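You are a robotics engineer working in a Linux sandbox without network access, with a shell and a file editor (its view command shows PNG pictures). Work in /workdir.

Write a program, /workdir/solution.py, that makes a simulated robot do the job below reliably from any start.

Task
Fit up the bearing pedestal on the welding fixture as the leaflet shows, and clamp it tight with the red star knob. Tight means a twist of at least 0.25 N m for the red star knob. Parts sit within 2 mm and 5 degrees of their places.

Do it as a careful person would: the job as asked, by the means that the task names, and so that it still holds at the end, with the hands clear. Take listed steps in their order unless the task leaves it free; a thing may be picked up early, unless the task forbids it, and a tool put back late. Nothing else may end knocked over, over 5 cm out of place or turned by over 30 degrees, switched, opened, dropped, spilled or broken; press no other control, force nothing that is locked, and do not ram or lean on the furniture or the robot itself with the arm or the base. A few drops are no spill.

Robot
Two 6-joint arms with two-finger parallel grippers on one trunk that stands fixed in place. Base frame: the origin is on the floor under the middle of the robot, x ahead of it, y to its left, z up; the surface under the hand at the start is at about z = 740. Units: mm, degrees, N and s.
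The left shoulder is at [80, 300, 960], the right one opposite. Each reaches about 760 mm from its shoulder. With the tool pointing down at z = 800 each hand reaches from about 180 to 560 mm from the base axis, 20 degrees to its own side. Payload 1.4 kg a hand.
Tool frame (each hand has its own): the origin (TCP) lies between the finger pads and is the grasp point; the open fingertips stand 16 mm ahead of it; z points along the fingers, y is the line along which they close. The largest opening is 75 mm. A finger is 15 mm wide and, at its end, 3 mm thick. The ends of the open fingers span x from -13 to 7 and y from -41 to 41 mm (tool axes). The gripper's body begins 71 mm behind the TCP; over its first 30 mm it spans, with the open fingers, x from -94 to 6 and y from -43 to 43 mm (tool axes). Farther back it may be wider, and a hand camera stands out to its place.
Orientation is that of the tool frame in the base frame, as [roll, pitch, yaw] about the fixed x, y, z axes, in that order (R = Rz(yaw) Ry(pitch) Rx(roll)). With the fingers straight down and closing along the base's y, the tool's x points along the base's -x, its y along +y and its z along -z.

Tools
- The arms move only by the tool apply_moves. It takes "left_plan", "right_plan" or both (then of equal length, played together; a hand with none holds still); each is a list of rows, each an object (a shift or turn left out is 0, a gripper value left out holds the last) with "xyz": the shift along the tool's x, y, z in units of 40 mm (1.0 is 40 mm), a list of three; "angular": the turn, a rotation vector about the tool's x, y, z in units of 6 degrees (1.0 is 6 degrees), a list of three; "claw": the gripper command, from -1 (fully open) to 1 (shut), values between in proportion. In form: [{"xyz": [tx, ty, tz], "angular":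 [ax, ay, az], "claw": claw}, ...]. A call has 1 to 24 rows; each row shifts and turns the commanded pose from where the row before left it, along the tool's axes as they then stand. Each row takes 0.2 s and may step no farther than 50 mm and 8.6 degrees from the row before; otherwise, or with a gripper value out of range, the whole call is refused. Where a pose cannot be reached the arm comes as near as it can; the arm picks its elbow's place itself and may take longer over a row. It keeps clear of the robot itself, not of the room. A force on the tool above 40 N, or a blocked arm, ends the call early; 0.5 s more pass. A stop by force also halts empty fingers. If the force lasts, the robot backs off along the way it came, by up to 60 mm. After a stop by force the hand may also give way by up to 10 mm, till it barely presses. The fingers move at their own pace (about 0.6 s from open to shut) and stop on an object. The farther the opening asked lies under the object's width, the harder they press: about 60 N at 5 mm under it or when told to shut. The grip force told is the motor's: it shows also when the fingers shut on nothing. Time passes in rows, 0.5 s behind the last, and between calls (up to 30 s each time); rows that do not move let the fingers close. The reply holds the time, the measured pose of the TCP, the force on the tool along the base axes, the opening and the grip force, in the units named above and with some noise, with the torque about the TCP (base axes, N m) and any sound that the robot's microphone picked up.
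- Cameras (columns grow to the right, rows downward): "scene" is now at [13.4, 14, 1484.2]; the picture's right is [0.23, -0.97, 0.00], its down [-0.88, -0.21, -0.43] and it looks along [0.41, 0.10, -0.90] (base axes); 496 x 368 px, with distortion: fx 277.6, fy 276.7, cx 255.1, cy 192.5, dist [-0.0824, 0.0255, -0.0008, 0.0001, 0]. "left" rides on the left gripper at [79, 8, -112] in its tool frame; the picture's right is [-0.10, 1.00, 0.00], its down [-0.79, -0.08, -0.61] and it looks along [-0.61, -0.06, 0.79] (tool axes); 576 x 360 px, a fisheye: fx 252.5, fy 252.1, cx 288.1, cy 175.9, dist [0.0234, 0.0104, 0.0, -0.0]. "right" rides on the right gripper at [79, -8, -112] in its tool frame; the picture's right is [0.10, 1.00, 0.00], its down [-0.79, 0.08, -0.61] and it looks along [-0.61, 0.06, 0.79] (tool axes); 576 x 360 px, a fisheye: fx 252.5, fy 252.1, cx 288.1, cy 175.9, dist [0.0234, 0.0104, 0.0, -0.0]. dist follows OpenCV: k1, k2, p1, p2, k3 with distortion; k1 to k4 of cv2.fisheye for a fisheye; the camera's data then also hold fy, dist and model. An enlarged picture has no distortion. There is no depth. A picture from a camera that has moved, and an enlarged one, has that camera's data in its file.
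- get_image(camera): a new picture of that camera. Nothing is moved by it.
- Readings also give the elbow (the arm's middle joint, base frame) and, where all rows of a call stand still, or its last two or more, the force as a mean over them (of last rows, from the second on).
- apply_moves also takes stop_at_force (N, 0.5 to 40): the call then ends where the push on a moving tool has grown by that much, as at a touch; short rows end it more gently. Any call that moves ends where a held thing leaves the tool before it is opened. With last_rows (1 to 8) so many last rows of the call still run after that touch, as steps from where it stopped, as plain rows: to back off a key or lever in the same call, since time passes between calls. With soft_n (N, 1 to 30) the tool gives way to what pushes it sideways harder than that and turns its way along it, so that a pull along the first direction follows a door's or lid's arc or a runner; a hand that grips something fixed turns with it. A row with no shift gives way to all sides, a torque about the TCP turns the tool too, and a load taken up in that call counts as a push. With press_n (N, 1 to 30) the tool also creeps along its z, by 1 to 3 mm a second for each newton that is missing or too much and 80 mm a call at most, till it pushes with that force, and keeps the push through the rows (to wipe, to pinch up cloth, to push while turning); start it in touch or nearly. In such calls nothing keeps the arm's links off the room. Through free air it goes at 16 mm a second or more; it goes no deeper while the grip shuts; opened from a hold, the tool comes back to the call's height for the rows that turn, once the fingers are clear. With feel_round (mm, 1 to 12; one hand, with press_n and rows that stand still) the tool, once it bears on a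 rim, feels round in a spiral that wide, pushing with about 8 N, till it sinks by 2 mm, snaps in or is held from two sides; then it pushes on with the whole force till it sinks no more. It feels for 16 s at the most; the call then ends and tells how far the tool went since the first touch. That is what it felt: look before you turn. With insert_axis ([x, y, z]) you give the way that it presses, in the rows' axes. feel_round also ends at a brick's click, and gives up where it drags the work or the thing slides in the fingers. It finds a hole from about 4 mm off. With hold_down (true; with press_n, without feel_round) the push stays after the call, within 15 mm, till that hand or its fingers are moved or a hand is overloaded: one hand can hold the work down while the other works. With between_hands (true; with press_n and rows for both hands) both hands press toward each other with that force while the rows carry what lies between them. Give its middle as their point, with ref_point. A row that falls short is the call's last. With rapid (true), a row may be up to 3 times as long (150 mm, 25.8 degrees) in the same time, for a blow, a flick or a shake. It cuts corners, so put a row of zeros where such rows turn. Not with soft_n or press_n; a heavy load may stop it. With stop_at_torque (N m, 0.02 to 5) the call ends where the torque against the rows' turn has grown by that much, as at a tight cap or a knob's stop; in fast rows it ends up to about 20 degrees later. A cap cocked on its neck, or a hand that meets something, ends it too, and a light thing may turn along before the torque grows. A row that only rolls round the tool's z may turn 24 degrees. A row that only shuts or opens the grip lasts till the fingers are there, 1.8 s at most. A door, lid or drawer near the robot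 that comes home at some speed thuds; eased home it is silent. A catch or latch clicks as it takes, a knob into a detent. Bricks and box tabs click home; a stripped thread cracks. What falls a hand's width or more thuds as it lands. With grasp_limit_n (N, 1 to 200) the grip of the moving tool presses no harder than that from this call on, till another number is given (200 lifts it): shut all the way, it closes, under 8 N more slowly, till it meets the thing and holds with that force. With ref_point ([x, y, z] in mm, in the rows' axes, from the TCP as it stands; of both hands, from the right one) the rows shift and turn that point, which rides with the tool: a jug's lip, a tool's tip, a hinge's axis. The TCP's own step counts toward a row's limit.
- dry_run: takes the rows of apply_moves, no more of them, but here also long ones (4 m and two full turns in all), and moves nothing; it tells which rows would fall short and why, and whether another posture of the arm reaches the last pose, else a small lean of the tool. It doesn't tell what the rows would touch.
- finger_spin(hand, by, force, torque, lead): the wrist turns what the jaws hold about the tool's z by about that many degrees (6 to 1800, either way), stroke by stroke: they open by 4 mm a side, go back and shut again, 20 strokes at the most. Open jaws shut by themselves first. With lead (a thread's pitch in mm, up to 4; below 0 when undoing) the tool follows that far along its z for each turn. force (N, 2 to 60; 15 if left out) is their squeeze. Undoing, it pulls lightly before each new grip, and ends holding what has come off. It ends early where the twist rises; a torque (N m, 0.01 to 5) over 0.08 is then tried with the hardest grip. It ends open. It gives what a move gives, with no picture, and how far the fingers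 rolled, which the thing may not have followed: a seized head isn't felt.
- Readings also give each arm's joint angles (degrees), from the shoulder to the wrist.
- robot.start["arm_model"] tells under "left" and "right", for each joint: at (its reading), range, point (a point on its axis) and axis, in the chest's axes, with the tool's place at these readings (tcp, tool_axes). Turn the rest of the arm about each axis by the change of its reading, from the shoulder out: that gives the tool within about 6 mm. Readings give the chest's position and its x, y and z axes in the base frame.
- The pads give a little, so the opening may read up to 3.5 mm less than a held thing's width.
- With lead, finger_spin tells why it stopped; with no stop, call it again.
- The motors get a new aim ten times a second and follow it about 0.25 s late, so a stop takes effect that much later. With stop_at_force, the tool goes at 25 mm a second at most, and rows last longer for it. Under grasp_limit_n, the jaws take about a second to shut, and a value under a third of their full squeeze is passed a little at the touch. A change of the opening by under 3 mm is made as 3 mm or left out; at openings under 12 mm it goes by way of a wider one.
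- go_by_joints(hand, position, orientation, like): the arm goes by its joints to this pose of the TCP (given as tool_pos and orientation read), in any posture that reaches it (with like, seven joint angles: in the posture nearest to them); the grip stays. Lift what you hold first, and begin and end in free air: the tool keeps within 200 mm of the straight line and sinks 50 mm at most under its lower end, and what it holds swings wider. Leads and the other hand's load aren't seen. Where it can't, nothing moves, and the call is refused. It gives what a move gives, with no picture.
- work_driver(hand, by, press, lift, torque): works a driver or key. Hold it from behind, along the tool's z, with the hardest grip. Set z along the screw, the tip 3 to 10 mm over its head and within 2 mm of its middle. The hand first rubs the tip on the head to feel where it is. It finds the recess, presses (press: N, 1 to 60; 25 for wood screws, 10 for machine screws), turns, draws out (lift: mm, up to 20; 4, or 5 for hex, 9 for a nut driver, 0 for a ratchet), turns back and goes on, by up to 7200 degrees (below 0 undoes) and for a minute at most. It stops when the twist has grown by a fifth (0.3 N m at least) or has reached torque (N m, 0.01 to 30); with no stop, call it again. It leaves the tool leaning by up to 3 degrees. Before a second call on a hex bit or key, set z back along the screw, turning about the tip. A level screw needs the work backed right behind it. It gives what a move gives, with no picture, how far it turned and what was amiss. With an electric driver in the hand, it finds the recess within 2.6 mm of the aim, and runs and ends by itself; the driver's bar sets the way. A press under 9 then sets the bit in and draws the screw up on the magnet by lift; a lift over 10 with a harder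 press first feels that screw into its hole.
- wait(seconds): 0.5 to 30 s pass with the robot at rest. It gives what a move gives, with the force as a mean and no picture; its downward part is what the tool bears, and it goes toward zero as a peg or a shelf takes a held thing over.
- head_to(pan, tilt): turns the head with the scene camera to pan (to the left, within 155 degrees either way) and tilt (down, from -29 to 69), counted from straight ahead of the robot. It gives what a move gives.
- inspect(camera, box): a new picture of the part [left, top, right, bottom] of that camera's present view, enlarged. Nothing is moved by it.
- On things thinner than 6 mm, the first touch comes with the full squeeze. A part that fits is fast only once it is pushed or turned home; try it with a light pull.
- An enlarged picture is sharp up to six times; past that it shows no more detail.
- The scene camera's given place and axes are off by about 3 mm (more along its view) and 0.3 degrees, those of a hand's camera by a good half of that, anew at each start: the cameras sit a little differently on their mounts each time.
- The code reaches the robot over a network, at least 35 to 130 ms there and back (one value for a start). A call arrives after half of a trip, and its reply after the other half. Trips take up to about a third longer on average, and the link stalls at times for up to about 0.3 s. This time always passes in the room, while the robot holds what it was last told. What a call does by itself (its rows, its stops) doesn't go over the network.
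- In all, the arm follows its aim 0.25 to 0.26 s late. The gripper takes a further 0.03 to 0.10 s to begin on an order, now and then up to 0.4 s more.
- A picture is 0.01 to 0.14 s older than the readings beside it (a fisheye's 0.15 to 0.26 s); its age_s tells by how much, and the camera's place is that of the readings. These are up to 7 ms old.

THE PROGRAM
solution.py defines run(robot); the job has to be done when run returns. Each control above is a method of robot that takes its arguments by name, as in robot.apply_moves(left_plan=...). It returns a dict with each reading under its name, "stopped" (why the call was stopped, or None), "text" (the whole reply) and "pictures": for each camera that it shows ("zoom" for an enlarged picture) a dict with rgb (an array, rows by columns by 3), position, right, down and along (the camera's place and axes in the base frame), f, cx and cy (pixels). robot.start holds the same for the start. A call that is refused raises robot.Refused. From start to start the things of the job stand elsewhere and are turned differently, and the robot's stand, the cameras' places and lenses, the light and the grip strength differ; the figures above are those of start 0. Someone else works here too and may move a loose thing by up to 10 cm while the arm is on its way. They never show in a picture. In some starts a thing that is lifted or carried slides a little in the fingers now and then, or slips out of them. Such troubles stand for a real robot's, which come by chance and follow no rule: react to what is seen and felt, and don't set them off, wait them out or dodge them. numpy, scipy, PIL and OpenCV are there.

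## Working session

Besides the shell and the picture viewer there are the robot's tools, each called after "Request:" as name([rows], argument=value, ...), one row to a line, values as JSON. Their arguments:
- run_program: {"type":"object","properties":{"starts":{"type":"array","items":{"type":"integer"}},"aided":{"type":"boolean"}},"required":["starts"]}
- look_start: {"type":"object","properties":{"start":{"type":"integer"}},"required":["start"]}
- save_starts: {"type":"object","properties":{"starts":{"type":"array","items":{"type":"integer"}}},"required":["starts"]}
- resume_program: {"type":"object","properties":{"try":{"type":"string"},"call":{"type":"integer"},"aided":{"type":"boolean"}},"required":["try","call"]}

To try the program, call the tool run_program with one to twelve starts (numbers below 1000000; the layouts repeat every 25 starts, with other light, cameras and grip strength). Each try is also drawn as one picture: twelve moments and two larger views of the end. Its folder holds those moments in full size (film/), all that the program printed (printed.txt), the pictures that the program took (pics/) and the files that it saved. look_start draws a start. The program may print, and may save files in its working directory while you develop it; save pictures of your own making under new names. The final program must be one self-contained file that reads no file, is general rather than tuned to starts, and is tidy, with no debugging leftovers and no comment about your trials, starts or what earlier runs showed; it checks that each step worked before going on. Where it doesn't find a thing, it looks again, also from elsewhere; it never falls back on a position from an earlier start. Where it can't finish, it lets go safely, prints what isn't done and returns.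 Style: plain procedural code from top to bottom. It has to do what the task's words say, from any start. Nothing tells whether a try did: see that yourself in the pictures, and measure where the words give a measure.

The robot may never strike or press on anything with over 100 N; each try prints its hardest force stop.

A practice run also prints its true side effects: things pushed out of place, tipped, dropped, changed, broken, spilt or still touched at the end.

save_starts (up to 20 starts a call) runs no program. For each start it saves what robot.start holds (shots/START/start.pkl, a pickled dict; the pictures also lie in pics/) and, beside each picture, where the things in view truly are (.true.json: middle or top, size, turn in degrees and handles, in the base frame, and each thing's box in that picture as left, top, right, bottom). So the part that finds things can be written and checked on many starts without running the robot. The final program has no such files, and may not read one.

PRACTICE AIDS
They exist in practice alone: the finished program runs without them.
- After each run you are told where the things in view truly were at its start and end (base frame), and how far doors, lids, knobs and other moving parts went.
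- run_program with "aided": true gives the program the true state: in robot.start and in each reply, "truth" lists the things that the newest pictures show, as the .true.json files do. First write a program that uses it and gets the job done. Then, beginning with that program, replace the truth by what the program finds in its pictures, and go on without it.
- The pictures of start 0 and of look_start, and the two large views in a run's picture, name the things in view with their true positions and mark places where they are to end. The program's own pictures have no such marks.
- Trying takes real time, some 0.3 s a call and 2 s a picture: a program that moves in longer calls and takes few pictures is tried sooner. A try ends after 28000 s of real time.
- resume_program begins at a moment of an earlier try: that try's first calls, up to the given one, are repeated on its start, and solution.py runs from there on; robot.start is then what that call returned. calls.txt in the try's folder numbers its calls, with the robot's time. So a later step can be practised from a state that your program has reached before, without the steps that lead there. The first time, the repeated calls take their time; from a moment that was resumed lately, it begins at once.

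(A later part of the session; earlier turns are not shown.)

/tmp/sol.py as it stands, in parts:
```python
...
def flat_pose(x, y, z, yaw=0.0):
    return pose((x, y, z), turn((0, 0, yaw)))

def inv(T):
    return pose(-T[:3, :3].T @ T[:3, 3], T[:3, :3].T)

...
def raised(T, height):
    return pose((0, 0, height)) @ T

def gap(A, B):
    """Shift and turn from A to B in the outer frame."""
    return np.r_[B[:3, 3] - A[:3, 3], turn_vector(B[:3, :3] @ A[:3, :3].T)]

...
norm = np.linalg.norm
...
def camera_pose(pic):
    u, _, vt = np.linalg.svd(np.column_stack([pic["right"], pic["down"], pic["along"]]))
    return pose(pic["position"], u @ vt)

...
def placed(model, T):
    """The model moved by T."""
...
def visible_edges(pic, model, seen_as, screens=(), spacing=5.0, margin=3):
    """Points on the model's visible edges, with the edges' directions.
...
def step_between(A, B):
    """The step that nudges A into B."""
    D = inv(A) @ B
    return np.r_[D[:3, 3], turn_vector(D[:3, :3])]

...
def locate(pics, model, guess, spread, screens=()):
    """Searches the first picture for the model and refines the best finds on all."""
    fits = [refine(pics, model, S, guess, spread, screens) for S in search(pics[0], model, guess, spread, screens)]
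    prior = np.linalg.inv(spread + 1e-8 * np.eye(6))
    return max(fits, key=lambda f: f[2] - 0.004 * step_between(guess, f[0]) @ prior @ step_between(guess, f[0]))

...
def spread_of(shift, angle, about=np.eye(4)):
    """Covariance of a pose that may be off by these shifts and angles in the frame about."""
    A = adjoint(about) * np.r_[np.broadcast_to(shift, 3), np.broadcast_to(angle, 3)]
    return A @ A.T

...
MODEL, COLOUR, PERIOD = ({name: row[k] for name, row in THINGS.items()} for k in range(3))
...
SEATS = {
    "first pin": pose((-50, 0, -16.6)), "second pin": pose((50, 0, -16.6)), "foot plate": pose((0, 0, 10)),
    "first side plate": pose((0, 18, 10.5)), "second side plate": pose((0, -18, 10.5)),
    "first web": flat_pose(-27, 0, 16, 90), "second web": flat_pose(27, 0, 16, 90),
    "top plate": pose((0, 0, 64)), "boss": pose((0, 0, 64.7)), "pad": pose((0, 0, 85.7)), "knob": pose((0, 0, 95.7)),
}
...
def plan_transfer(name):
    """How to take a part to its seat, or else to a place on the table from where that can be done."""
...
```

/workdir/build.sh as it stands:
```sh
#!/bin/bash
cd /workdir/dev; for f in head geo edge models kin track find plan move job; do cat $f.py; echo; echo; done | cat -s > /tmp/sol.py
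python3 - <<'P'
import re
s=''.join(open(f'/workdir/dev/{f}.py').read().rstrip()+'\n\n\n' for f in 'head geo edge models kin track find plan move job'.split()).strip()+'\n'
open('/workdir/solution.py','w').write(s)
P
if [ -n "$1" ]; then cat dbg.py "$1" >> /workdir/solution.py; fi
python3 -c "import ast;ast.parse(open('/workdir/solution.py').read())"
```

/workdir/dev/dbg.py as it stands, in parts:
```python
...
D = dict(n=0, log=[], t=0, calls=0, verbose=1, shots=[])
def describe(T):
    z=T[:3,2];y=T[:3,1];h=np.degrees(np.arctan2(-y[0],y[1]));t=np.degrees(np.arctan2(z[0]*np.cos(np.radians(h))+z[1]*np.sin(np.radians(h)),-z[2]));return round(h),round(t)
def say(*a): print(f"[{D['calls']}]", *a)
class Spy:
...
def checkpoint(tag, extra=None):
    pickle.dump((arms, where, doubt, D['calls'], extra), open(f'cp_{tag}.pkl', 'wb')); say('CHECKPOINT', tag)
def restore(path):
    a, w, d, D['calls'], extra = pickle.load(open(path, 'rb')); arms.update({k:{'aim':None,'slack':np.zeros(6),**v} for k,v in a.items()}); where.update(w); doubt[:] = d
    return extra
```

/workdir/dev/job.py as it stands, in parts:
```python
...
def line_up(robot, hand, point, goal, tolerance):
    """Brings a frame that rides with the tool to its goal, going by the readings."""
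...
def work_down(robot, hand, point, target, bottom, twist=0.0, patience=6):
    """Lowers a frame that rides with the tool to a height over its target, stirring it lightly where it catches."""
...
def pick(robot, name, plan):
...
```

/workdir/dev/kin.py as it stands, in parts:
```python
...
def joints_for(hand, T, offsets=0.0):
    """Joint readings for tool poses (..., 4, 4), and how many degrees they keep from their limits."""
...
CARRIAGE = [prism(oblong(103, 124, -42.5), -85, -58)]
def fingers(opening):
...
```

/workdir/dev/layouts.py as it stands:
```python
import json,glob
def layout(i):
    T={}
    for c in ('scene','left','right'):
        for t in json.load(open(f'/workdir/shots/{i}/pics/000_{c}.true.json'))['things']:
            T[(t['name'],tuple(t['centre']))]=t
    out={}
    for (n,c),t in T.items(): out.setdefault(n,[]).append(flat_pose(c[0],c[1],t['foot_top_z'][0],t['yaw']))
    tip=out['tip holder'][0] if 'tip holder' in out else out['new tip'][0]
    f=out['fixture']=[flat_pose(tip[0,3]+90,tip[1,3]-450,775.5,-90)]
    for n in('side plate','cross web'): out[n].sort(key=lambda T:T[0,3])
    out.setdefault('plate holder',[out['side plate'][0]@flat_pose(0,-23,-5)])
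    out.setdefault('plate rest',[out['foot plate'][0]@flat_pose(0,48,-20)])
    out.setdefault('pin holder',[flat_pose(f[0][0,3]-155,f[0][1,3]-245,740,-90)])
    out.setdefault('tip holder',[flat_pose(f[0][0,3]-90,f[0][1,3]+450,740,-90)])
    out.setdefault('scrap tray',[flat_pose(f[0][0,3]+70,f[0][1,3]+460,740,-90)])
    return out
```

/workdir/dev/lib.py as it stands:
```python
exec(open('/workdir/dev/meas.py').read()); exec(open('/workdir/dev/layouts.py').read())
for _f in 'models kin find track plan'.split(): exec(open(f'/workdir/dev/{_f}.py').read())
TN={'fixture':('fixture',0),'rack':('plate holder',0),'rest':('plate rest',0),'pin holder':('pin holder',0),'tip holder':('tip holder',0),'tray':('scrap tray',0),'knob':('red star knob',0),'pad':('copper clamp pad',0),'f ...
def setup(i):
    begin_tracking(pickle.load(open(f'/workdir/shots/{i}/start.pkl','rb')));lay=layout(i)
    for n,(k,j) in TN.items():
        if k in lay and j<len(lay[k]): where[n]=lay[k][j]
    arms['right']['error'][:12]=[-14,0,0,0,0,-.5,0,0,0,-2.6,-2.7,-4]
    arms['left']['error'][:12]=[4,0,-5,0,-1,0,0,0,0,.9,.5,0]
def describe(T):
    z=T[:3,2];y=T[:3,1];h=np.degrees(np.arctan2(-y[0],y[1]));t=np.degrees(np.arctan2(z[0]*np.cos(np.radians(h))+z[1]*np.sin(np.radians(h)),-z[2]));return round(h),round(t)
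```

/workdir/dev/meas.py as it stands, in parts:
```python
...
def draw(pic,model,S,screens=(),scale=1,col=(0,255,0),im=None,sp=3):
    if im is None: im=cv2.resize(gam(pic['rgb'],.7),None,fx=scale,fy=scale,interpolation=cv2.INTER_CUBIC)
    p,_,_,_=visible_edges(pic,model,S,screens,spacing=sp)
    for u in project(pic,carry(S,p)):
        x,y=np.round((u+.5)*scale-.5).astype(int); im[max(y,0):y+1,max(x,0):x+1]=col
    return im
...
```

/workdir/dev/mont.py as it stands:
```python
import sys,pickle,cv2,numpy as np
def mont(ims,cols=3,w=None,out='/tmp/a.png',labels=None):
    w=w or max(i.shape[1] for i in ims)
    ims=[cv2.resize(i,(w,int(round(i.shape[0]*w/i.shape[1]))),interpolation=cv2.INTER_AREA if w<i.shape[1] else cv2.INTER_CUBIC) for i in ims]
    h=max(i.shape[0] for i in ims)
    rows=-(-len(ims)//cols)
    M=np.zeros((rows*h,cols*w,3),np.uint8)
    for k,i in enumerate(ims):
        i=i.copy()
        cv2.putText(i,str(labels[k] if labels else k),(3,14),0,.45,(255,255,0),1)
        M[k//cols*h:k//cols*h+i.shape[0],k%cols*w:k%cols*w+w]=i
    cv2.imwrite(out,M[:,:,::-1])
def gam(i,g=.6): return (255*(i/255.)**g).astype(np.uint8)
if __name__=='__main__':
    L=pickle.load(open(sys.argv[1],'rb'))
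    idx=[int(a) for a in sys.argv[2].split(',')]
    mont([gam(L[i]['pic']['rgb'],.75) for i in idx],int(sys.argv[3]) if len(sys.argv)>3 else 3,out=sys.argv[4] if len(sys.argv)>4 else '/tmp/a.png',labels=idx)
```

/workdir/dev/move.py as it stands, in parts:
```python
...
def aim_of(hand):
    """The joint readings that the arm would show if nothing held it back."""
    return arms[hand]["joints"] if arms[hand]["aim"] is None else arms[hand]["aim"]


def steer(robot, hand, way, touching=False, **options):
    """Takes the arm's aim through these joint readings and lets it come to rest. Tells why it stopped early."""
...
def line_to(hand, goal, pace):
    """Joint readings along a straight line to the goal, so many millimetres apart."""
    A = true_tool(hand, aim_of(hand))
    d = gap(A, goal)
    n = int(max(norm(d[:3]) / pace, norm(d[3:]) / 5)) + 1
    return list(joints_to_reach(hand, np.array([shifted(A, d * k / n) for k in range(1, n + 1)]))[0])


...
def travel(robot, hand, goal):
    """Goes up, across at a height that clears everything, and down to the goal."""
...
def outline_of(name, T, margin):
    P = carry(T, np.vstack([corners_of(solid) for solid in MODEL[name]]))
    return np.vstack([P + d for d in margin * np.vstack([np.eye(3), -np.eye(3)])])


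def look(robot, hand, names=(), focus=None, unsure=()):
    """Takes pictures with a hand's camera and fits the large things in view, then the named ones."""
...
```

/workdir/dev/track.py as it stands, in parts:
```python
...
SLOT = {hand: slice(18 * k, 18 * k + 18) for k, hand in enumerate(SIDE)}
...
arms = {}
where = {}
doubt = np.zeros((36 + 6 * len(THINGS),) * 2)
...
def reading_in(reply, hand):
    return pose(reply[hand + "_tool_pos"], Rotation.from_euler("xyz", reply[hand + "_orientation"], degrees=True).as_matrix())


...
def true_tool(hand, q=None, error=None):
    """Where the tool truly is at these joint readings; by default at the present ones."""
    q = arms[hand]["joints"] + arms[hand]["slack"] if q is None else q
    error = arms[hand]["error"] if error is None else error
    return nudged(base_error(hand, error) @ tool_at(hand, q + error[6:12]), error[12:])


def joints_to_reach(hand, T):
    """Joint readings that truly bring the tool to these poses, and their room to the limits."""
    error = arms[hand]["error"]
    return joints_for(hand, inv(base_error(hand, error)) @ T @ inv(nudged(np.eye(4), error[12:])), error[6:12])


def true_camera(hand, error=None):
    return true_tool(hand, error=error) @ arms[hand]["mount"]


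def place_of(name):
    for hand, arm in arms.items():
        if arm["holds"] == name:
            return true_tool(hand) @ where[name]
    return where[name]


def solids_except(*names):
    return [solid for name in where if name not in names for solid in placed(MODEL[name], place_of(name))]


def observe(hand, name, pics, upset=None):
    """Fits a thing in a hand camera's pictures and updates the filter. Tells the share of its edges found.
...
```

View /tmp/a.png

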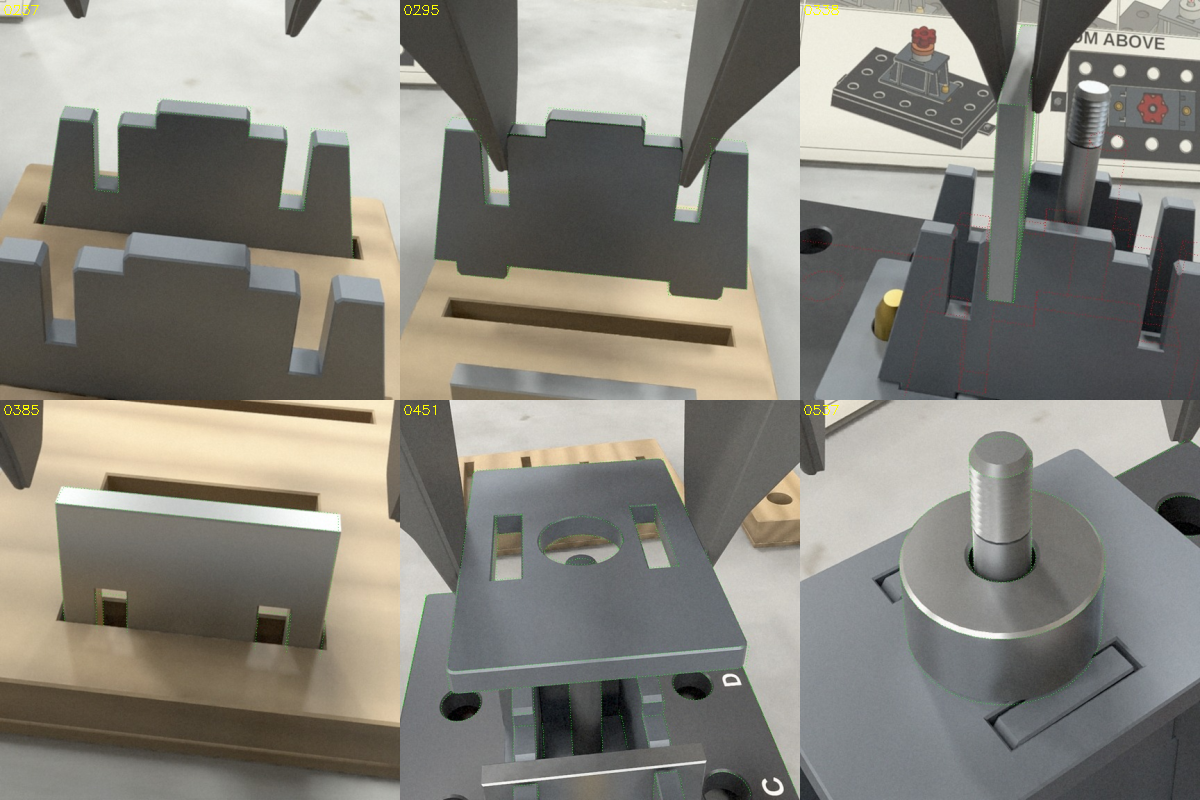

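```bash
cd /workdir
grep 'see ' runs/019_start0/printed.txt | awk '{s=$0; sub(/ \[[^0-9].*| \[ ?-?[0-9].*/,"",s); n=split(s,a," "); if (a[n]<0.66) print}' | cut -c1-100; cat > /tmp/exp.py <<'E'
def run(robot):
    robot=Spy(robot); D['verbose']=1
    restore('/workdir/runs/019_start0/cp_pad.pkl')
    name='knob'
    plan=plan_transfer(name); say('PLAN',name,plan['hand'],describe(plan['tool']),plan['cost'],plan['opening'],plan['direct'])
    h=plan['hand']; a=arms[h]
    plan['width']=40
    pick(robot,name,plan)
    seat=where['fixture']@SEATS[name]
    yaws=np.arange(0,360,10)
    room=joints_to_reach(h,np.array([raised(seat@flat_pose(0,0,0,y),11)@inv(where[name]) for y in yaws]))[1]
    say(room.round())
    ok=room>8
    y0=yaws[np.flatnonzero(ok&~np.roll(ok,-1))[0]]
    target=seat@flat_pose(0,0,0,y0)
    travel(robot,h,raised(target,26)@inv(where[name]))
    for k in range(2):
        look(robot,h,['fixture',name],np.vstack([outline_of(name,T,8) for T in (place_of(name),target)]))
        line_up(robot,h,where[name],raised(target,14),1.2)
    checkpoint('knob',(h,target,plan))
    work_down(robot,h,where[name],target,0,0,3)
    look(robot,h,['fixture',name],np.vstack([outline_of(name,T,8) for T in (place_of(name),target)]))
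    say(gap(place_of(name),target))
    for k in range(1,8):
        A=true_tool(h,aim_of(h))
        way=[seat@flat_pose(0,0,0,-d)@inv(seat)@A for d in (5,10,15,20)]
        steer(robot,h,list(joints_to_reach(h,np.array(way))[0]),touching=True)
        say(k*20,gap(place_of(name),target@flat_pose(0,0,0,-20*k)),a['force'],D['moved'][h+'_torque'])
    steer(robot,h,line_to(h,raised(true_tool(h),7),2),touching=True)
    say('pull',gap(place_of(name),target),a['force'])
    look(robot,h,['fixture',name],np.vstack([outline_of(name,T,8) for T in (place_of(name),target)]))
E
./build.sh /tmp/exp.py
```

```text
[256]   see right fixture 0.56 [-1.89  0.18 -0.07 -0.11  0.19  0.1 ]
[256]   see right foot plate 0.58 [ 1.39 -0.32  0.22  0.02 -0.11  0.2 ]
[298]   see right foot plate 0.65 [ 0.22 -0.32 -0.09  0.02 -0.02 -0.01]
[338]   see right fixture 0.18 [0. 0. 0. 0. 0. 0.]
[338]   see right first side plate 0.26 [0. 0. 0. 0. 0. 0.]
[338]   see right second side plate 0.11 [0. 0. 0. 0. 0. 0.]
[343]   see right second side plate 0.28 [0. 0. 0. 0. 0. 0.]
[353]   see right first side plate 0.65 [-0.08  0.06 -0.09  0.11 -0.02 -0.05]
[353]   see right second side plate 0.25 [0. 0. 0. 0. 0. 0.]
[397]   see right second side plate 0.63 [ 0.1  -0.01 -0.09  0.09  0.03 -0.04]
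[448]   see left first side plate 0.63 [ 0.01  0.15 -0.01 -0.1   0.02  0.01]
[451]   see left first side plate 0.64 [-0.01  0.09 -0.01 -0.03 -0.   -0.01]
[451]   see left second side plate 0.63 [ 0.03  0.08 -0.05  0.01 -0.01 -0.  ]
[457]   see left second side plate 0.61 [ 0.12  0.13  0.03 -0.    0.01 -0.05]
[468]   see left second side plate 0.57 [ 0.11  0.1   0.04  0.01 -0.   -0.04]
[545]   see left pad 0.64 [-0.04 -0.14  0.29  0.17  0.04 -0.  ]
```

Request:
resume_program(try="019_start0", call=567)

```text
start 0: the program ran to its end; ended at 1093 s after 39 calls; force stops 0; side effects: wf knob is still touched; picture: runs/020_start0/film.png
truly, at the start (base frame, mm): locating pin middle [285.0, 225.0, 762.0], turned -144.0 degrees; locating pin middle [634.0, -228.0, 762.0], turned 142.0 degrees; foot plate middle [440.0, 299.0, 763.0], turned -116.0 degrees; top plate middle [526.0, 257.0, 763.0], turned -116.0 degrees; side plate middle [489.0, -224.0, 774.0], turned -86.0 degrees; cross web middle [397.0, -230.0, 769.0], turned -86.0 degrees; side plate middle [535.0, -221.0, 774.0], turned -86.0 degrees; cross web middle [443.0, -227.0, 769.0], turned -86.0 degrees; turned boss middle [304.0, 439.0, 751.0], turned -27.0 degrees; copper clamp pad middle [323.0, 367.0, 745.0], turned 9.0 degrees; red star knob middle [323.0, -31.0, 753.0], turned -131.0 degrees; plate rest middle [483.0, 278.0, 750.0], turned -116.0 degrees; plate holder middle [466.0, -225.0, 749.0], turned -86.0 degrees; pin holder middle [315.0, -205.0, 751.0], turned -90.0 degrees; new tip middle [380.0, 490.0, 767.0], turned -90.0 degrees; tip holder middle [380.0, 490.0, 747.0], turned -90.0 degrees
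truly, at the end (base frame, mm): locating pin middle [470.0, 90.0, 781.0], turned 92.0 degrees; foot plate middle [470.0, 40.0, 789.0], turned 91.0 degrees; top plate middle [470.0, 41.0, 843.0], turned 90.0 degrees; side plate middle [452.0, 40.0, 816.0], turned -90.0 degrees; side plate middle [488.0, 40.0, 816.0], turned -89.0 degrees; cross web middle [469.0, 67.0, 816.0], turned -180.0 degrees; turned boss middle [470.0, 40.0, 851.0], turned -158.0 degrees; copper clamp pad middle [470.0, 40.0, 867.0], turned -110.0 degrees; red star knob middle [470.0, 40.0, 893.0], turned -150.0 degrees; rusty flat bar middle [65.0, -692.0, 826.0], turned -88.0 degrees; rusty flat bar middle [137.0, -689.0, 826.0], turned -88.0 degrees; rusty flat bar middle [-7.0, -691.0, 826.0], turned -86.0 degrees; rusty flat bar middle [207.0, -691.0, 826.0], turned -93.0 degrees; pedestal leaflet middle [730.0, 118.0, 873.0], turned -80.0 degrees; plate rest middle [483.0, 278.0, 750.0], turned -116.0 degrees; plate holder middle [466.0, -226.0, 749.0], turned -86.0 degrees
[567] PLAN knob left (0, 20) 0.6799171571806727 58 True
[571]   see left knob 0.71 [-0.25 -0.81 -2.74 -0.25 -0.19 -0.39]
[574]   see left knob 0.71 [-0.14 -0.23 -0.09 -0.28  0.18  0.08]
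[577] gripped knob 40.6 [ 0.18  1.9  -0.54  0.14 -0.18  0.37]
[580]   see left knob 0.59 [-2.55 -2.05 -0.76 -1.    0.84 -0.27]
[580] [-60. -51. -42. -32. -26. -19. -13. -10.  -2.   5.  11.  16.  21.  25.  29.  32.  33.  35.  35.  34.  33.  30.  27.  23.  19.  14.   8.   2.  -5. -12. -16. -23. -29. -36. -45. -55.]
[584]   see left fixture 0.91 [-0.18 -0.2  -0.19  0.2   0.21  0.07]
[584]   see left knob 0.57 [-0.04 -0.01  0.02  0.06  0.05  0.15]
[589]   see left fixture 0.89 [-0.13 -0.38  0.36  0.05  0.07  0.06]
[589]   see left knob 0.55 [ 0.12  0.13  0.08  0.48 -0.46  0.  ]
[589] CHECKPOINT knob
[590]     down 10.1 stuck 0 miss [ 0.56 -0.77  0.28 -0.17 -0.03] lean [0. 0.] F [ 4.88 -3.75  4.73]
[591]     down 10.1 stuck 1 miss [ 0.27 -0.86  0.23 -0.04 -0.02] lean [ 0.28 -0.39] F [-2.19  1.44  2.81]
[592]     down 10.6 stuck 2 miss [-5.4   1.36  0.21  1.43 -0.08] lean [ 0.42 -0.82] F [ 6.67 -5.06  6.51]
[593]     down 10.7 stuck 3 miss [-1.83 -1.05 -0.44  0.73  0.07] lean [-2.28 -0.13] F [-8.11  6.21 -3.12]
[594]     down 10.5 stuck 4 miss [-0.52 -0.03 -0.17  0.36 -0.29] lean [-3.2  -0.66] F [-7.75  5.85 -2.83]
[596]   see left fixture 0.9 [ 0.01 -0.12 -0.11  0.05  0.04 -0.1 ]
[596]   see left knob 0.57 [ 0.02 -0.08  0.02 -0.09 -0.09 -0.04]
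[596] [ -1.03  -0.69 -10.87  -0.27   0.26  -0.37]
[597] 20 [-2.27 -0.65 -7.64 -0.7   0.59 -1.39] [ 8.33 -6.24  0.89] [-0.07, -0.03, 0.12]
[598] 40 [-2.72  0.03 -7.76 -0.57  0.81 -1.26] [ 8.18 -6.04  0.58] [-0.17, -0.07, 0.13]
[599] 60 [-2.91  0.55 -7.46 -0.43  0.93 -1.43] [ 6.13 -4.5  -0.87] [-0.38, -0.29, 0.12]
[600] 80 [-2.97  0.61 -7.64  0.02  1.11 -0.88] [ 5.92 -5.8  -0.29] [0.09, -0.06, 0.14]
[601] 100 [-2.49  1.64 -8.11  0.47  1.33 -1.32] [-6.03  1.99 -7.91] [0.02, 0.47, 0.17]
[602] 120 [-1.6   2.27 -7.76  0.85  1.18 -1.44] [-5.33  1.35 -5.45] [0.18, 0.73, 0.12]
[603] 140 [-0.74  1.92 -7.59  1.    0.73 -1.27] [-9.02  1.98 -7.57] [0.12, 0.58, 0.12]
[604] pull [ -0.71   2.21  -8.89  -0.13   1.49 139.03] [ -3.38  -0.63 -15.05]
[606]   see left fixture 0.94 [-0.42  0.69  1.21  0.2  -0.19  0.14]
[606]   see left knob 0.56 [-0.08 -0.19 -0.07 -0.51  0.44 -0.35]
```

```bash
cd /workdir; grep -E '^\[(334|338|343|353)\]' runs/019_start0/printed.txt | cut -c1-110; python3 - <<'E'
import sys,cv2
sys.path.insert(0,'dev')
from mont import mont
fs=['runs/019_start0/v0338.jpg','runs/019_start0/v0343.jpg','runs/020_start0/v0574.jpg','runs/020_start0/v0606.jpg']
mont([cv2.imread(f)[:,:,::-1] for f in fs],2,w=576,labels=[f[-8:-4] for f in fs])
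E
```

```text
[334]   see right first web 0.84 [-0.49 -0.23  0.08 -0.77  0.79 -0.38]
[338]   see right fixture 0.18 [0. 0. 0. 0. 0. 0.]
[338]   see right first side plate 0.26 [0. 0. 0. 0. 0. 0.]
[338]   see right second side plate 0.11 [0. 0. 0. 0. 0. 0.]
[338]   see right first web 0.71 [ 0.85  0.3   0.63  0.47 -0.9   0.25]
[338]   over first web 48 [  2.26   5.19 -15.96   1.68  -1.09  -0.1 ]
[343]   see right fixture 0.79 [ 0.01  0.12  0.11  0.17  0.13 -0.04]
[343]   see right first side plate 0.67 [-0.12  0.06 -0.11  0.08  0.01 -0.12]
[343]   see right second side plate 0.28 [0. 0. 0. 0. 0. 0.]
[343]   see right first web 0.75 [ 0.14 -0.07  0.18 -0.01  0.02  0.11]
[343]   over first web 48 [ 1.88 -0.66 -2.14  0.03 -0.3  -0.29]
[353]   see right fixture 0.78 [-0.01  0.03 -0.02  0.03  0.03  0.01]
[353]   see right first side plate 0.65 [-0.08  0.06 -0.09  0.11 -0.02 -0.05]
[353]   see right second side plate 0.25 [0. 0. 0. 0. 0. 0.]
[353]   see right first web 0.68 [-0.    0.05  0.02  0.05  0.   -0.07]
[353]   over first web 23.8 [-1.99 -0.2  -5.53 -0.05  0.04  0.5 ]
```

View /tmp/a.png

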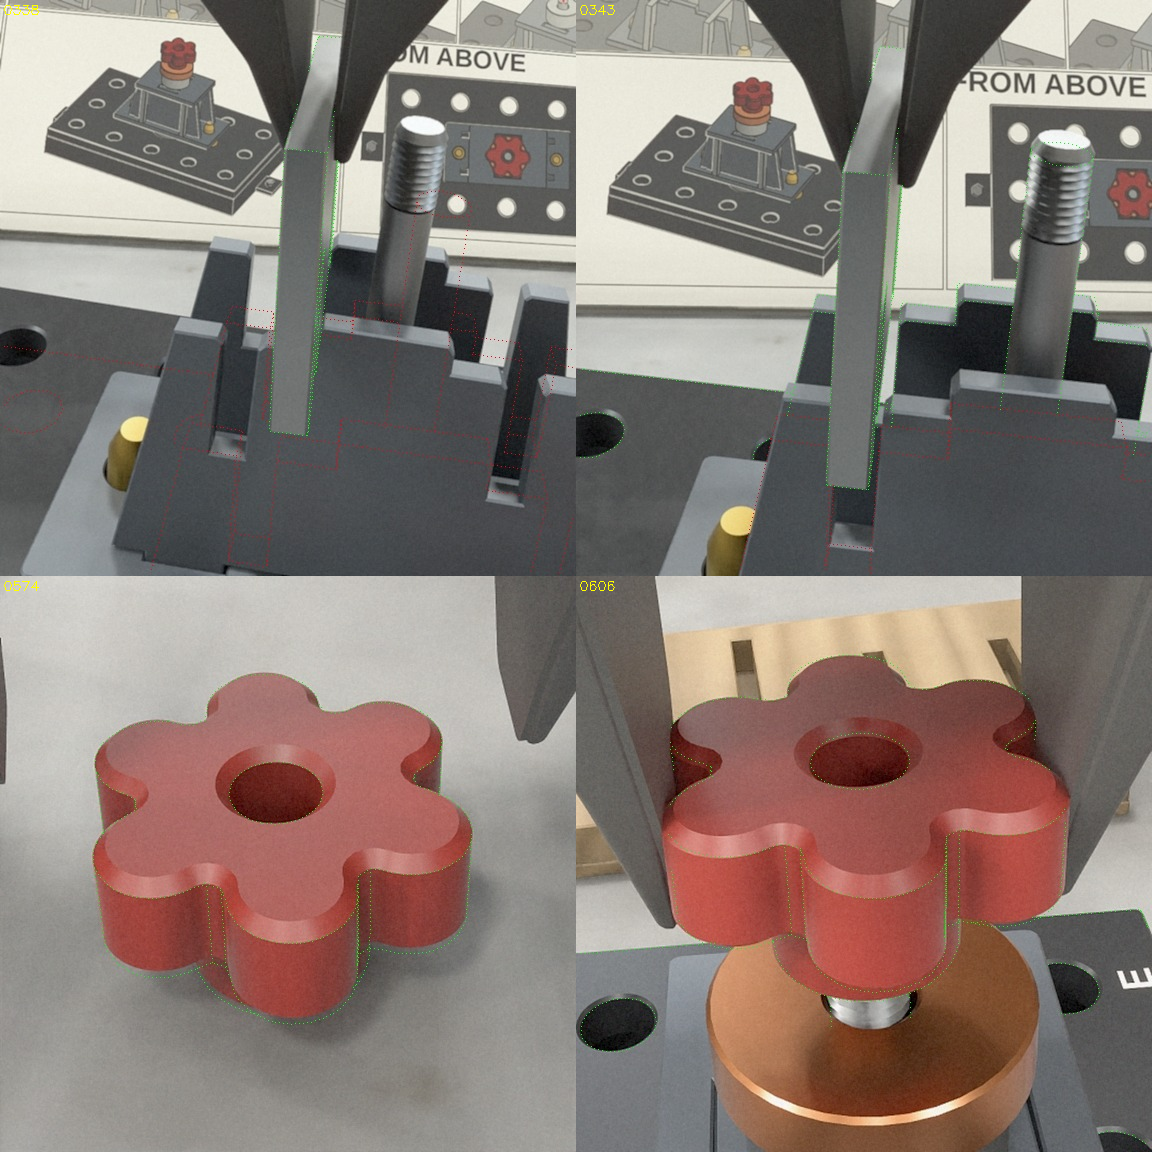

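```bash
cd /workdir; cat dev/meas.py | head -20; ls runs/019_start0/pics | sed -n '1,6p'; ls runs/019_start0/pics | grep png | awk -F_ '$1>=310 && $1<=346' | tr '\n' ' '; sed -n '329,345p' runs/019_start0/calls.txt
```

```text
import sys,pickle; sys.path.insert(0,'/workdir/dev')
exec(open('/workdir/dev/geo.py').read()); exec(open('/workdir/dev/edge.py').read())
from scipy.optimize import least_squares
from mont import mont,gam
from base import reading
np.set_printoptions(precision=2,suppress=True,linewidth=170)
def draw(pic,model,S,screens=(),scale=1,col=(0,255,0),im=None,sp=3):
    if im is None: im=cv2.resize(gam(pic['rgb'],.7),None,fx=scale,fy=scale,interpolation=cv2.INTER_CUBIC)
    p,_,_,_=visible_edges(pic,model,S,screens,spacing=sp)
    for u in project(pic,carry(S,p)):
        x,y=np.round((u+.5)*scale-.5).astype(int); im[max(y,0):y+1,max(x,0):x+1]=col
    return im
def pnp(pic,S,P,uv):
    f=lambda x:(project(pic,carry(nudged(S,x),P))-uv).ravel()
    r=least_squares(f,np.zeros(6)); return nudged(S,r.x),np.abs(r.fun).max()
def shapefit(build,par,free,views,reaches=(12,8,5,3,3,2,2),prior=.05):
    # views: list of [pic,S]
    par=dict(par)
    for reach in reaches:
        model=build(par);obs=[]
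195_zoom.json
195_zoom.png
200_left.json
200_left.png
201_zoom.json
201_zoom.png
312_right.png 313_zoom.png 317_right.png 318_zoom.png 320_right.png 321_zoom.png 336_right.png 337_zoom.png 340_right.png 341_zoom.png 346_right.png 329 573.1 s apply_moves
330 574.3 s apply_moves
331 575.8 s apply_moves
332 578.4 s apply_moves
333 578.4 s get_image
334 578.6 s inspect
335 584.5 s apply_moves
336 586.1 s apply_moves
337 586.1 s get_image
338 586.2 s inspect
339 588.6 s apply_moves
340 589.8 s apply_moves
341 590.9 s apply_moves
342 591.0 s get_image
343 591.1 s inspect
344 592.9 s apply_moves
345 594.0 s apply_moves
```

```bash
cd /workdir; cat dev/base.py | head -12; cat runs/019_start0/pics/336_right.json | tr -d ' \n' | cut -c1-500; cat > /tmp/r.py <<'E'
exec(open('/workdir/dev/lib.py').read())
from PIL import Image
def loadpic(p):
    j=json.load(open(p+'.json'));j['rgb']=np.array(Image.open(p+'.png').convert('RGB'));return j
a,w,d,_,_=pickle.load(open('runs/019_start0/cp_second_side_plate.pkl','rb'));arms.update(a);where.update(w);doubt[:]=d
h='right';arm=arms[h]
print(arm['error'],np.sqrt(np.diag(doubt)[SLOT[h]]))
rd=inv(arm['lens']['T']) if 0 else None
st=pickle.load(open('shots/0/start.pkl','rb'));m0=inv(reading_in(st,h))@camera_pose(st['pictures'][h])
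ims=[]
for n in (312,317,320,336,340):
    pic=loadpic(f'runs/019_start0/pics/{n}_right');arm['joints']=joints_for(h,camera_pose(pic)@inv(m0))[0]
    eye=true_camera(h)
    for name in ('fixture','rack','foot plate'):
        g=inv(eye)@where[name];scr=placed(solids_except(name),inv(eye))+placed(fingers(12)+CARRIAGE,inv(arm['mount']))
        P=g[:3,3]
        if norm(P)<450 and P[2]>.5*norm(P):
            S,_,sh=locate([pic],MODEL[name],g,spread_of(3,.7),scr);print(n,name,round(sh,2),step_between(g,S),len(visible_edges(pic,MODEL[name],S,scr,4)[0]))
    if n>330:
        im=None
        for name in where: im=draw(pic,MODEL[name],inv(eye)@where[name],placed(solids_except(name),inv(eye)),scale=2,im=im)
        ims.append(im[::-1,::-1][100:,250:900])
mont(ims,2)
E
python3 /tmp/r.py
```

```text
import numpy as np, cv2, pickle, time
from scipy.spatial.transform import Rotation as Rot
np.set_printoptions(precision=2,suppress=True,linewidth=170)
def pose0(R,p):
    T=np.eye(4);T[:3,:3]=R;T[:3,3]=p;return T
def reading(r,h):
    return pose0(Rot.from_euler('xyz',r[h+'_orientation'],degrees=True).as_matrix(),r[h+'_tool_pos'])
def rv(R): return Rot.from_matrix(R).as_rotvec(degrees=True)
def rm(v): return Rot.from_rotvec(np.array(v,float),degrees=True).as_matrix()
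DOWN=np.diag([-1.,1,-1])
def tool(p,yaw=0,tilt=0):
    return pose0(rm([0,0,yaw])@rm([0,-tilt,0])@DOWN,p)
{"position":[371.1,-229.3,914.0],"right":[-0.0888,0.9947,-0.0523],"down":[0.5216,0.0912,0.8483],"along":[0.8485,0.048,-0.527],"f":252.5,"cx":288.1,"cy":175.9,"fy":252.1,"dist":[0.0234,0.0104,0.0,-0.0],"model":"fisheye","age_s":0.173}
[-16.36  -0.53   3.62  -0.69  -0.64  -0.63  -0.34   0.91  -0.32  -2.75  -2.95  -4.04  -0.81  -1.35   1.     0.1    0.03   0.04] [0.99 0.86 1.61 0.12 0.16 0.6  0.6  0.28 0.33 0.29 0.1  0.14 0.36 0.34 0.36 0.1  0.11 0.09]
312 fixture 0.94 [ 0.08  1.37  0.14 -0.24  0.01 -0.12] 181
312 foot plate 0.98 [-0.01 -0.99  0.46  0.01 -0.03 -0.09] 45
317 fixture 0.9 [ 0.58  0.34 -1.76 -0.28  0.07  0.02] 195
317 rack 0.79 [ 1.2  -0.1  -0.83  0.03 -0.14  0.02] 238
317 foot plate 0.82 [-1.26  0.4  -0.84 -0.08 -0.24  0.09] 73
320 fixture 0.93 [ 1.22  0.38 -1.51 -0.19  0.04 -0.01] 183
320 rack 0.74 [ 1.79 -0.02 -0.6   0.28 -0.25  0.03] 266
320 foot plate 0.84 [-1.14 -0.13 -1.01 -0.2  -0.13  0.05] 69
336 fixture 0.93 [-0.09  0.84 -0.6  -0.12 -0.03  0.05] 191
336 rack 0.57 [ 0.62  1.01  0.4  -0.13 -0.08  0.13] 242
336 foot plate 0.8 [-0.71 -0.18  0.16 -0.17 -0.03  0.18] 71
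340 fixture 0.91 [ 0.92  2.36  0.41 -0.21  0.08 -0.25] 354
340 rack 0.89 [ 0.86  0.61  0.46  0.05  0.1  -0.3 ] 150
340 foot plate 0.88 [-0.83 -1.83  0.74 -0.19 -0.15 -0.15] 120
```

View /tmp/a.png

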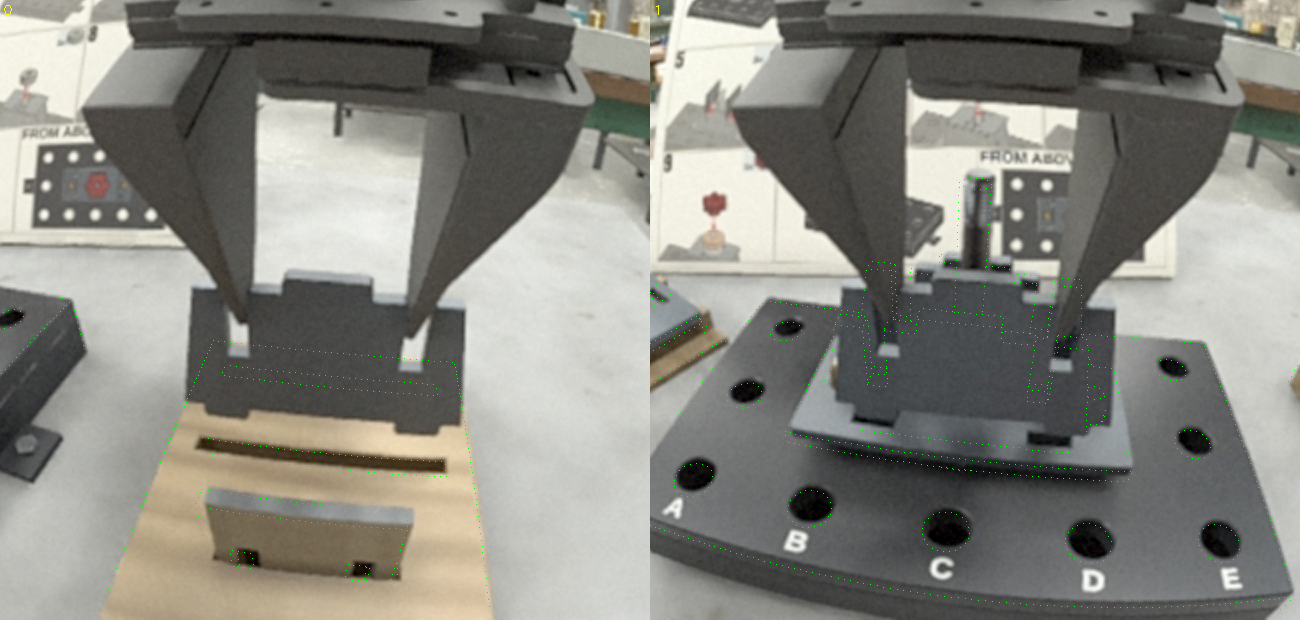

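```bash
cd /workdir; ls runs/019_start0/pics | grep right.png | awk -F_ '$1>=350 && $1<=400' | tr '\n' ' '; L=$(ls runs/019_start0/pics | grep right.png | awk -F_ '$1>=362 && $1<=392{printf "%d,",$1}'); sed -i "s/for n in (312,317,320,336,340)/for n in ($L)/; s/if n>330/if 378<n<390/" /tmp/r.py; python3 /tmp/r.py
```

```text
359_right.png 364_right.png 367_right.png 377_right.png 381_right.png 387_right.png 397_right.png [-16.36  -0.53   3.62  -0.69  -0.64  -0.63  -0.34   0.91  -0.32  -2.75  -2.95  -4.04  -0.81  -1.35   1.     0.1    0.03   0.04] [0.99 0.86 1.61 0.12 0.16 0.6  0.6  0.28 0.33 0.29 0.1  0.14 0.36 0.34 0.36 0.1  0.11 0.09]
364 fixture 0.94 [-2.72  1.34  0.53 -0.01  0.32  0.  ] 128
364 rack 0.99 [-3.45  1.39 -0.21 -0.03  0.18  0.21] 234
364 foot plate 0.61 [ 0.05 -1.6   0.72 -0.05  0.02 -0.01] 30
367 fixture 0.9 [-1.94  0.42  1.12 -0.1   0.34 -0.13] 122
367 rack 0.98 [-3.09  0.58  0.1  -0.11  0.33  0.28] 320
367 foot plate 0.56 [ 0.24  0.03  0.96 -0.03  0.05 -0.01] 16
377 fixture 0.8 [-2.24  1.81  1.28  0.16  0.39 -0.04] 130
377 rack 1.0 [-1.94  0.84  1.19 -0.08  0.16  0.04] 237
377 foot plate 0.52 [ 0.23 -1.19  1.11 -0.08  0.02  0.03] 28
381 fixture 0.32 [-5.7   0.39 -4.24  0.14 -0.23  0.09] 166
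381 foot plate 0.37 [-0.43 -3.98  2.57  0.04 -0.08 -0.03] 120
387 fixture 0.84 [ 0.1   0.74  0.22 -0.15  0.21 -0.14] 185
387 foot plate 0.97 [ 0.41 -0.67  0.68 -0.25  0.03 -0.02] 133
```

View /tmp/a.png

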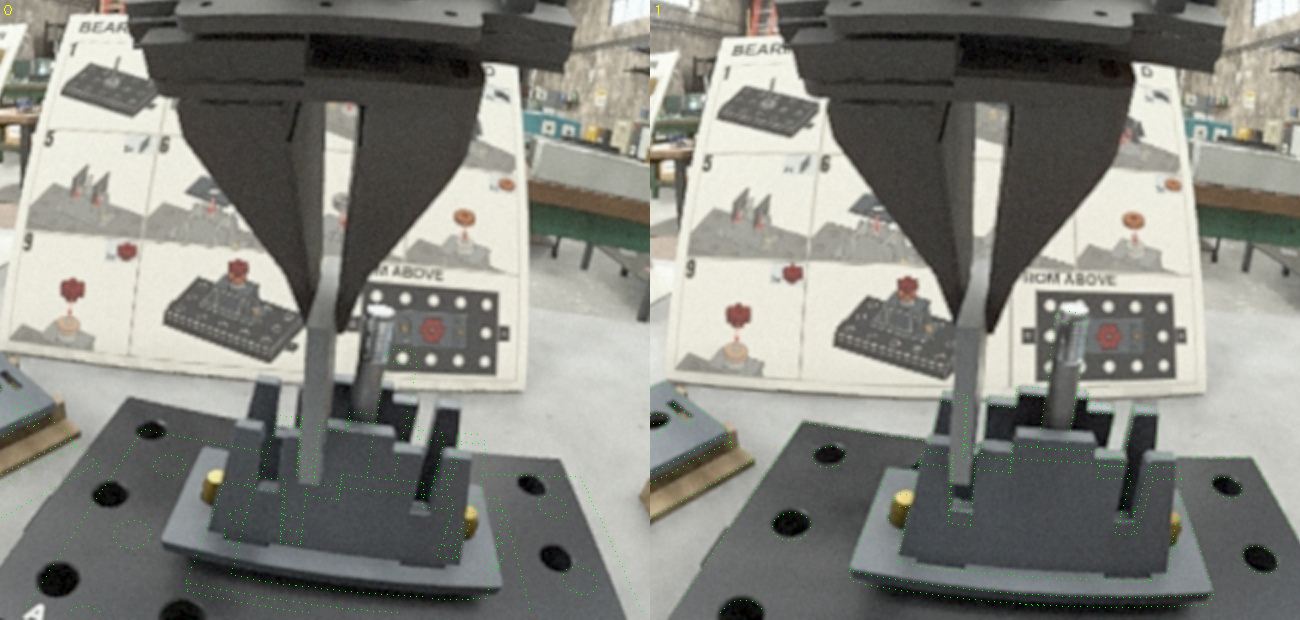

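```bash
cd /workdir; grep -h age_s runs/019_start0/pics/38[12]_*.json; cat >> /tmp/r.py <<'E'
pic=loadpic(f'runs/019_start0/pics/381_right');arm['joints']=joints_for(h,camera_pose(pic)@inv(m0))[0];eye=true_camera(h)
name='fixture';g=inv(eye)@where[name];scr=placed(solids_except(name),inv(eye))+placed(fingers(6)+CARRIAGE,inv(arm['mount']))
S,_,sh=locate([pic],MODEL[name],g,spread_of(8,2.5,inv(g)),scr);T=where[name]@inv(S)@inv(arm['mount'])
print(sh,gap(true_tool(h),T),arm['joints'],joints_to_reach(h,T)[0]-arm['joints'],true_tool(h)[:3,3])
E
python3 /tmp/r.py | tail -1; ls runs/019_start0/film; tail -3 runs/019_start0/calls.txt
```

```text
{"position": [338.9, 61.7, 955.8], "right": [-0.0311, 0.995, -0.0946], "down": [0.3128, 0.0996, 0.9445], "along": [0.9493, -0.0002, -0.3143], "f": 252.5, "cx": 288.1, "cy": 175.9, "fy": 252.1, "dist": [0.0234, 0.0104, 0.0, -0.0], "model": "fisheye", "age_s": 0.175}
{"position": [338.7, 61.8, 955.9], "right": [-0.0322, 0.9952, -0.0931], "down": [0.3142, 0.0985, 0.9442], "along": [0.9488, 0.0011, -0.3159], "f": 841.9, "cx": 257.8, "cy": 524.5, "age_s": 0.165}
0.7685589519650655 [-6.89 -7.64 -9.58 -2.1   0.85 -0.03] [ 46.67  52.71  46.77  58.2  116.74  43.41] [ 0.34 -0.89  3.36 -0.49  0.9  -0.07] [460.3   63.97 906.13]
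00_67s.png
01_95s.png
02_124s.png
03_163s.png
04_211s.png
05_273s.png
06_362s.png
07_448s.png
08_558s.png
09_700s.png
10_871s.png
11_1032s.png
565 1031.3 s apply_moves
566 1031.4 s get_image
567 1031.5 s inspect
```

```bash
cd /workdir; cat > /tmp/exp.py <<'E'
def run(robot):
    robot=Spy(robot); D['verbose']=1
    restore('/workdir/runs/019_start0/cp_second_side_plate.pkl')
    h='right'; arm=arms[h]
    print('\n'.join(l for l in robot.start['text'].split('\n') if not l.startswith(('left','chest'))))
    for k in range(4):
        r=robot.get_image(camera=h); pic=r['pictures'][h]
        st=pickle.load(open('/workdir/shots/0/start.pkl','rb'));m0=inv(reading_in(st,h))@camera_pose(st['pictures'][h])
        arm['joints']=joints_for(h,camera_pose(pic)@inv(m0))[0];eye=true_camera(h)
        name='fixture';g=inv(eye)@where[name];scr=placed(solids_except(name),inv(eye))+placed(fingers(6)+CARRIAGE,inv(arm['mount']))
        S,_,sh=locate([pic],MODEL[name],g,spread_of(6,2,inv(g)),scr);T=where[name]@inv(S)@inv(arm['mount'])
        print(sh,gap(true_tool(h),T),arm['joints'])
        r=robot.wait(seconds=0.5); print(r['right_ft_force'],r['right_torque'])
E
./build.sh /tmp/exp.py
```

```text
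(no output)
```

Request:
resume_program(try="019_start0", call=336)

```text
start 0: the program ran to its end; ended at 591 s after 8 calls; force stops 0; side effects: wf web1 is still touched; picture: runs/021_start0/film.png
truly, at the start (base frame, mm): locating pin middle [285.0, 225.0, 762.0], turned -144.0 degrees; locating pin middle [634.0, -228.0, 762.0], turned 142.0 degrees; foot plate middle [440.0, 299.0, 763.0], turned -116.0 degrees; top plate middle [526.0, 257.0, 763.0], turned -116.0 degrees; side plate middle [489.0, -224.0, 774.0], turned -86.0 degrees; cross web middle [397.0, -230.0, 769.0], turned -86.0 degrees; side plate middle [535.0, -221.0, 774.0], turned -86.0 degrees; cross web middle [443.0, -227.0, 769.0], turned -86.0 degrees; turned boss middle [304.0, 439.0, 751.0], turned -27.0 degrees; copper clamp pad middle [323.0, 367.0, 745.0], turned 9.0 degrees; red star knob middle [323.0, -31.0, 753.0], turned -131.0 degrees; plate rest middle [483.0, 278.0, 750.0], turned -116.0 degrees; plate holder middle [466.0, -225.0, 749.0], turned -86.0 degrees; pin holder middle [315.0, -205.0, 751.0], turned -90.0 degrees; new tip middle [380.0, 490.0, 767.0], turned -90.0 degrees; tip holder middle [380.0, 490.0, 747.0], turned -90.0 degrees
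truly, at the end (base frame, mm): locating pin middle [470.0, -10.0, 781.0], turned -123.0 degrees; locating pin middle [470.0, 90.0, 781.0], turned 93.0 degrees; foot plate middle [470.0, 41.0, 789.0], turned 90.0 degrees; top plate middle [526.0, 257.0, 763.0], turned -116.0 degrees; side plate middle [457.0, 41.0, 816.0], turned -90.0 degrees; side plate middle [488.0, 41.0, 816.0], turned -90.0 degrees; cross web middle [466.0, 66.0, 881.0], turned -179.0 degrees; turned boss middle [304.0, 439.0, 751.0], turned -27.0 degrees; copper clamp pad middle [323.0, 367.0, 745.0], turned 9.0 degrees; red star knob middle [323.0, -31.0, 753.0], turned -131.0 degrees; plate rest middle [483.0, 278.0, 750.0], turned -116.0 degrees; pedestal leaflet middle [730.0, 118.0, 873.0], turned -80.0 degrees; gas nozzle middle [380.0, 640.0, 856.0], turned -90.0 degrees; plate holder middle [466.0, -225.0, 749.0], turned -86.0 degrees; pin holder middle [315.0, -205.0, 751.0], turned -90.0 degrees; new tip middle [380.0, 490.0, 767.0], turned -90.0 degrees
t: 586.1
right_tool_pos: [467.5, 60.4, 908.3]
right_orientation: [-177.1, 34.3, 178.8]
right_ft_force: [-7.2, -7.6, -2.1]
right_mean force: [-2.71, -2.7, 4.58]
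right_torque: [-0.09, 0.02, 0.04]
right_opening: 5.5
right_gripper_force: 60.1
right_joint angles: [46.6, 52.7, 0.0, 46.8, 58.1, 116.9, 43.3]
right_elbow: [218.1, -133.0, 1120.0]
right joints allow a turn about the tool's z of: [70.0, -160.0]
head pan, tilt: [0.1, 58.0]
0.762114537444934 [-6.64 -7.35 -9.38 -2.09  0.95 -0.03] [ 46.65  52.6   47.01  58.05 116.75  43.4 ]
[-6.9, -7.9, -2.0] [-0.09, -0.01, -0.01]
0.8554216867469879 [-2.23  1.33  1.17 -0.11 -0.36  0.15] [ 46.66  52.64  46.64  58.09 116.47  43.41]
[-6.0, -8.0, -2.4] [-0.06, -0.03, -0.02]
0.8579881656804734 [-2.38  1.42  1.05 -0.13 -0.46  0.1 ] [ 46.66  52.63  46.65  58.07 116.47  43.41]
[-5.7, -6.6, -1.9] [-0.04, -0.02, -0.03]
0.8698224852071006 [-2.22  1.19  1.16 -0.09 -0.37  0.15] [ 46.66  52.67  46.57  58.1  116.47  43.41]
[-5.2, -5.7, -1.6] [-0.09, -0.02, 0.0]
```

```bash
cd /workdir; python3 - <<'E'
s=open('/tmp/r.py').read()
s=s[:s.index('ims=[]')]+'''
for n in (359,364,367,377,387):
    pic=loadpic(f'runs/019_start0/pics/{n}_right');arm['joints']=joints_for(h,camera_pose(pic)@inv(m0))[0]
    observe(h,'fixture',[pic]);eye=true_camera(h);name='second side plate'
    g=inv(eye)@where[name];scr=placed(solids_except(name),inv(eye))+placed(fingers(12)+CARRIAGE,inv(arm['mount']))
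    S,_,sh=locate([pic],MODEL[name],g,spread_of(1,(7,1,1)),scr);print(n,round(sh,2),step_between(g,S),len(visible_edges(pic,MODEL[name],S,scr,4)[0]),true_tool(h)[:3,3])
    if n==377: q0=arm['joints'].copy()
exec(open('dev/move.py').read())
pic=loadpic(f'runs/019_start0/pics/381_right');q1=joints_for(h,camera_pose(pic)@inv(m0))[0]
arm.update(joints=q0,slack=np.zeros(6),opening=5.5,aim=None);name='first web'
where[name]=inv(true_tool(h))@raised(where[name],45);arm['holds']=name
def steer(r,h,way):
    for q in way[-10:]: print(q,(true_tool(h,q)@where[name])[:3,3])
    print(len(way))
travel(None,h,true_tool(h,q1))
'''
open('/tmp/r2.py','w').write(s)
E
python3 /tmp/r2.py | tail -17
```

```text
[-16.36  -0.53   3.62  -0.69  -0.64  -0.63  -0.34   0.91  -0.32  -2.75  -2.95  -4.04  -0.81  -1.35   1.     0.1    0.03   0.04] [0.99 0.86 1.61 0.12 0.16 0.6  0.6  0.28 0.33 0.29 0.1  0.14 0.36 0.34 0.36 0.1  0.11 0.09]
359 0.95 [ 0.03  0.53  0.14  0.38 -0.17 -0.17] 155 [447.92  41.35 890.41]
364 0.0 [0. 0. 0. 0. 0. 0.] 0 [ 438.77 -234.95  844.17]
367 0.0 [0. 0. 0. 0. 0. 0.] 0 [ 443.22 -232.    815.73]
377 0.0 [0. 0. 0. 0. 0. 0.] 1 [ 442.51 -232.28  841.33]
387 0.8 [ 0.07  0.85  0.85 -8.78  0.32 -0.1 ] 182 [460.82  67.39 892.99]
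[31.51 48.86 39.95 78.14 96.65 -1.12] [463.92 -76.87 904.92]
[34.02 50.41 37.25 77.74 99.99  6.29] [464.72 -55.75 904.75]
[ 36.53  51.97  34.55  77.33 103.33  13.7 ] [465.24 -33.68 904.69]
[ 39.04  53.52  31.85  76.93 106.67  21.1 ] [465.45 -10.8  904.89]
[ 41.55  55.07  29.15  76.52 110.02  28.51] [465.31  12.76 905.51]
[ 44.06  56.62  26.45  76.12 113.36  35.91] [464.75  36.85 906.73]
[ 46.57  58.18  23.75  75.72 116.7   43.32] [463.7   61.31 908.73]
[ 46.6   56.35  31.42  69.88 116.71  43.35] [466.16  63.85 891.37]
[ 46.63  54.53  39.1   64.04 116.73  43.38] [466.7   64.41 873.19]
[ 46.67  52.71  46.77  58.2  116.74  43.41] [465.28  62.95 854.43]
25
```

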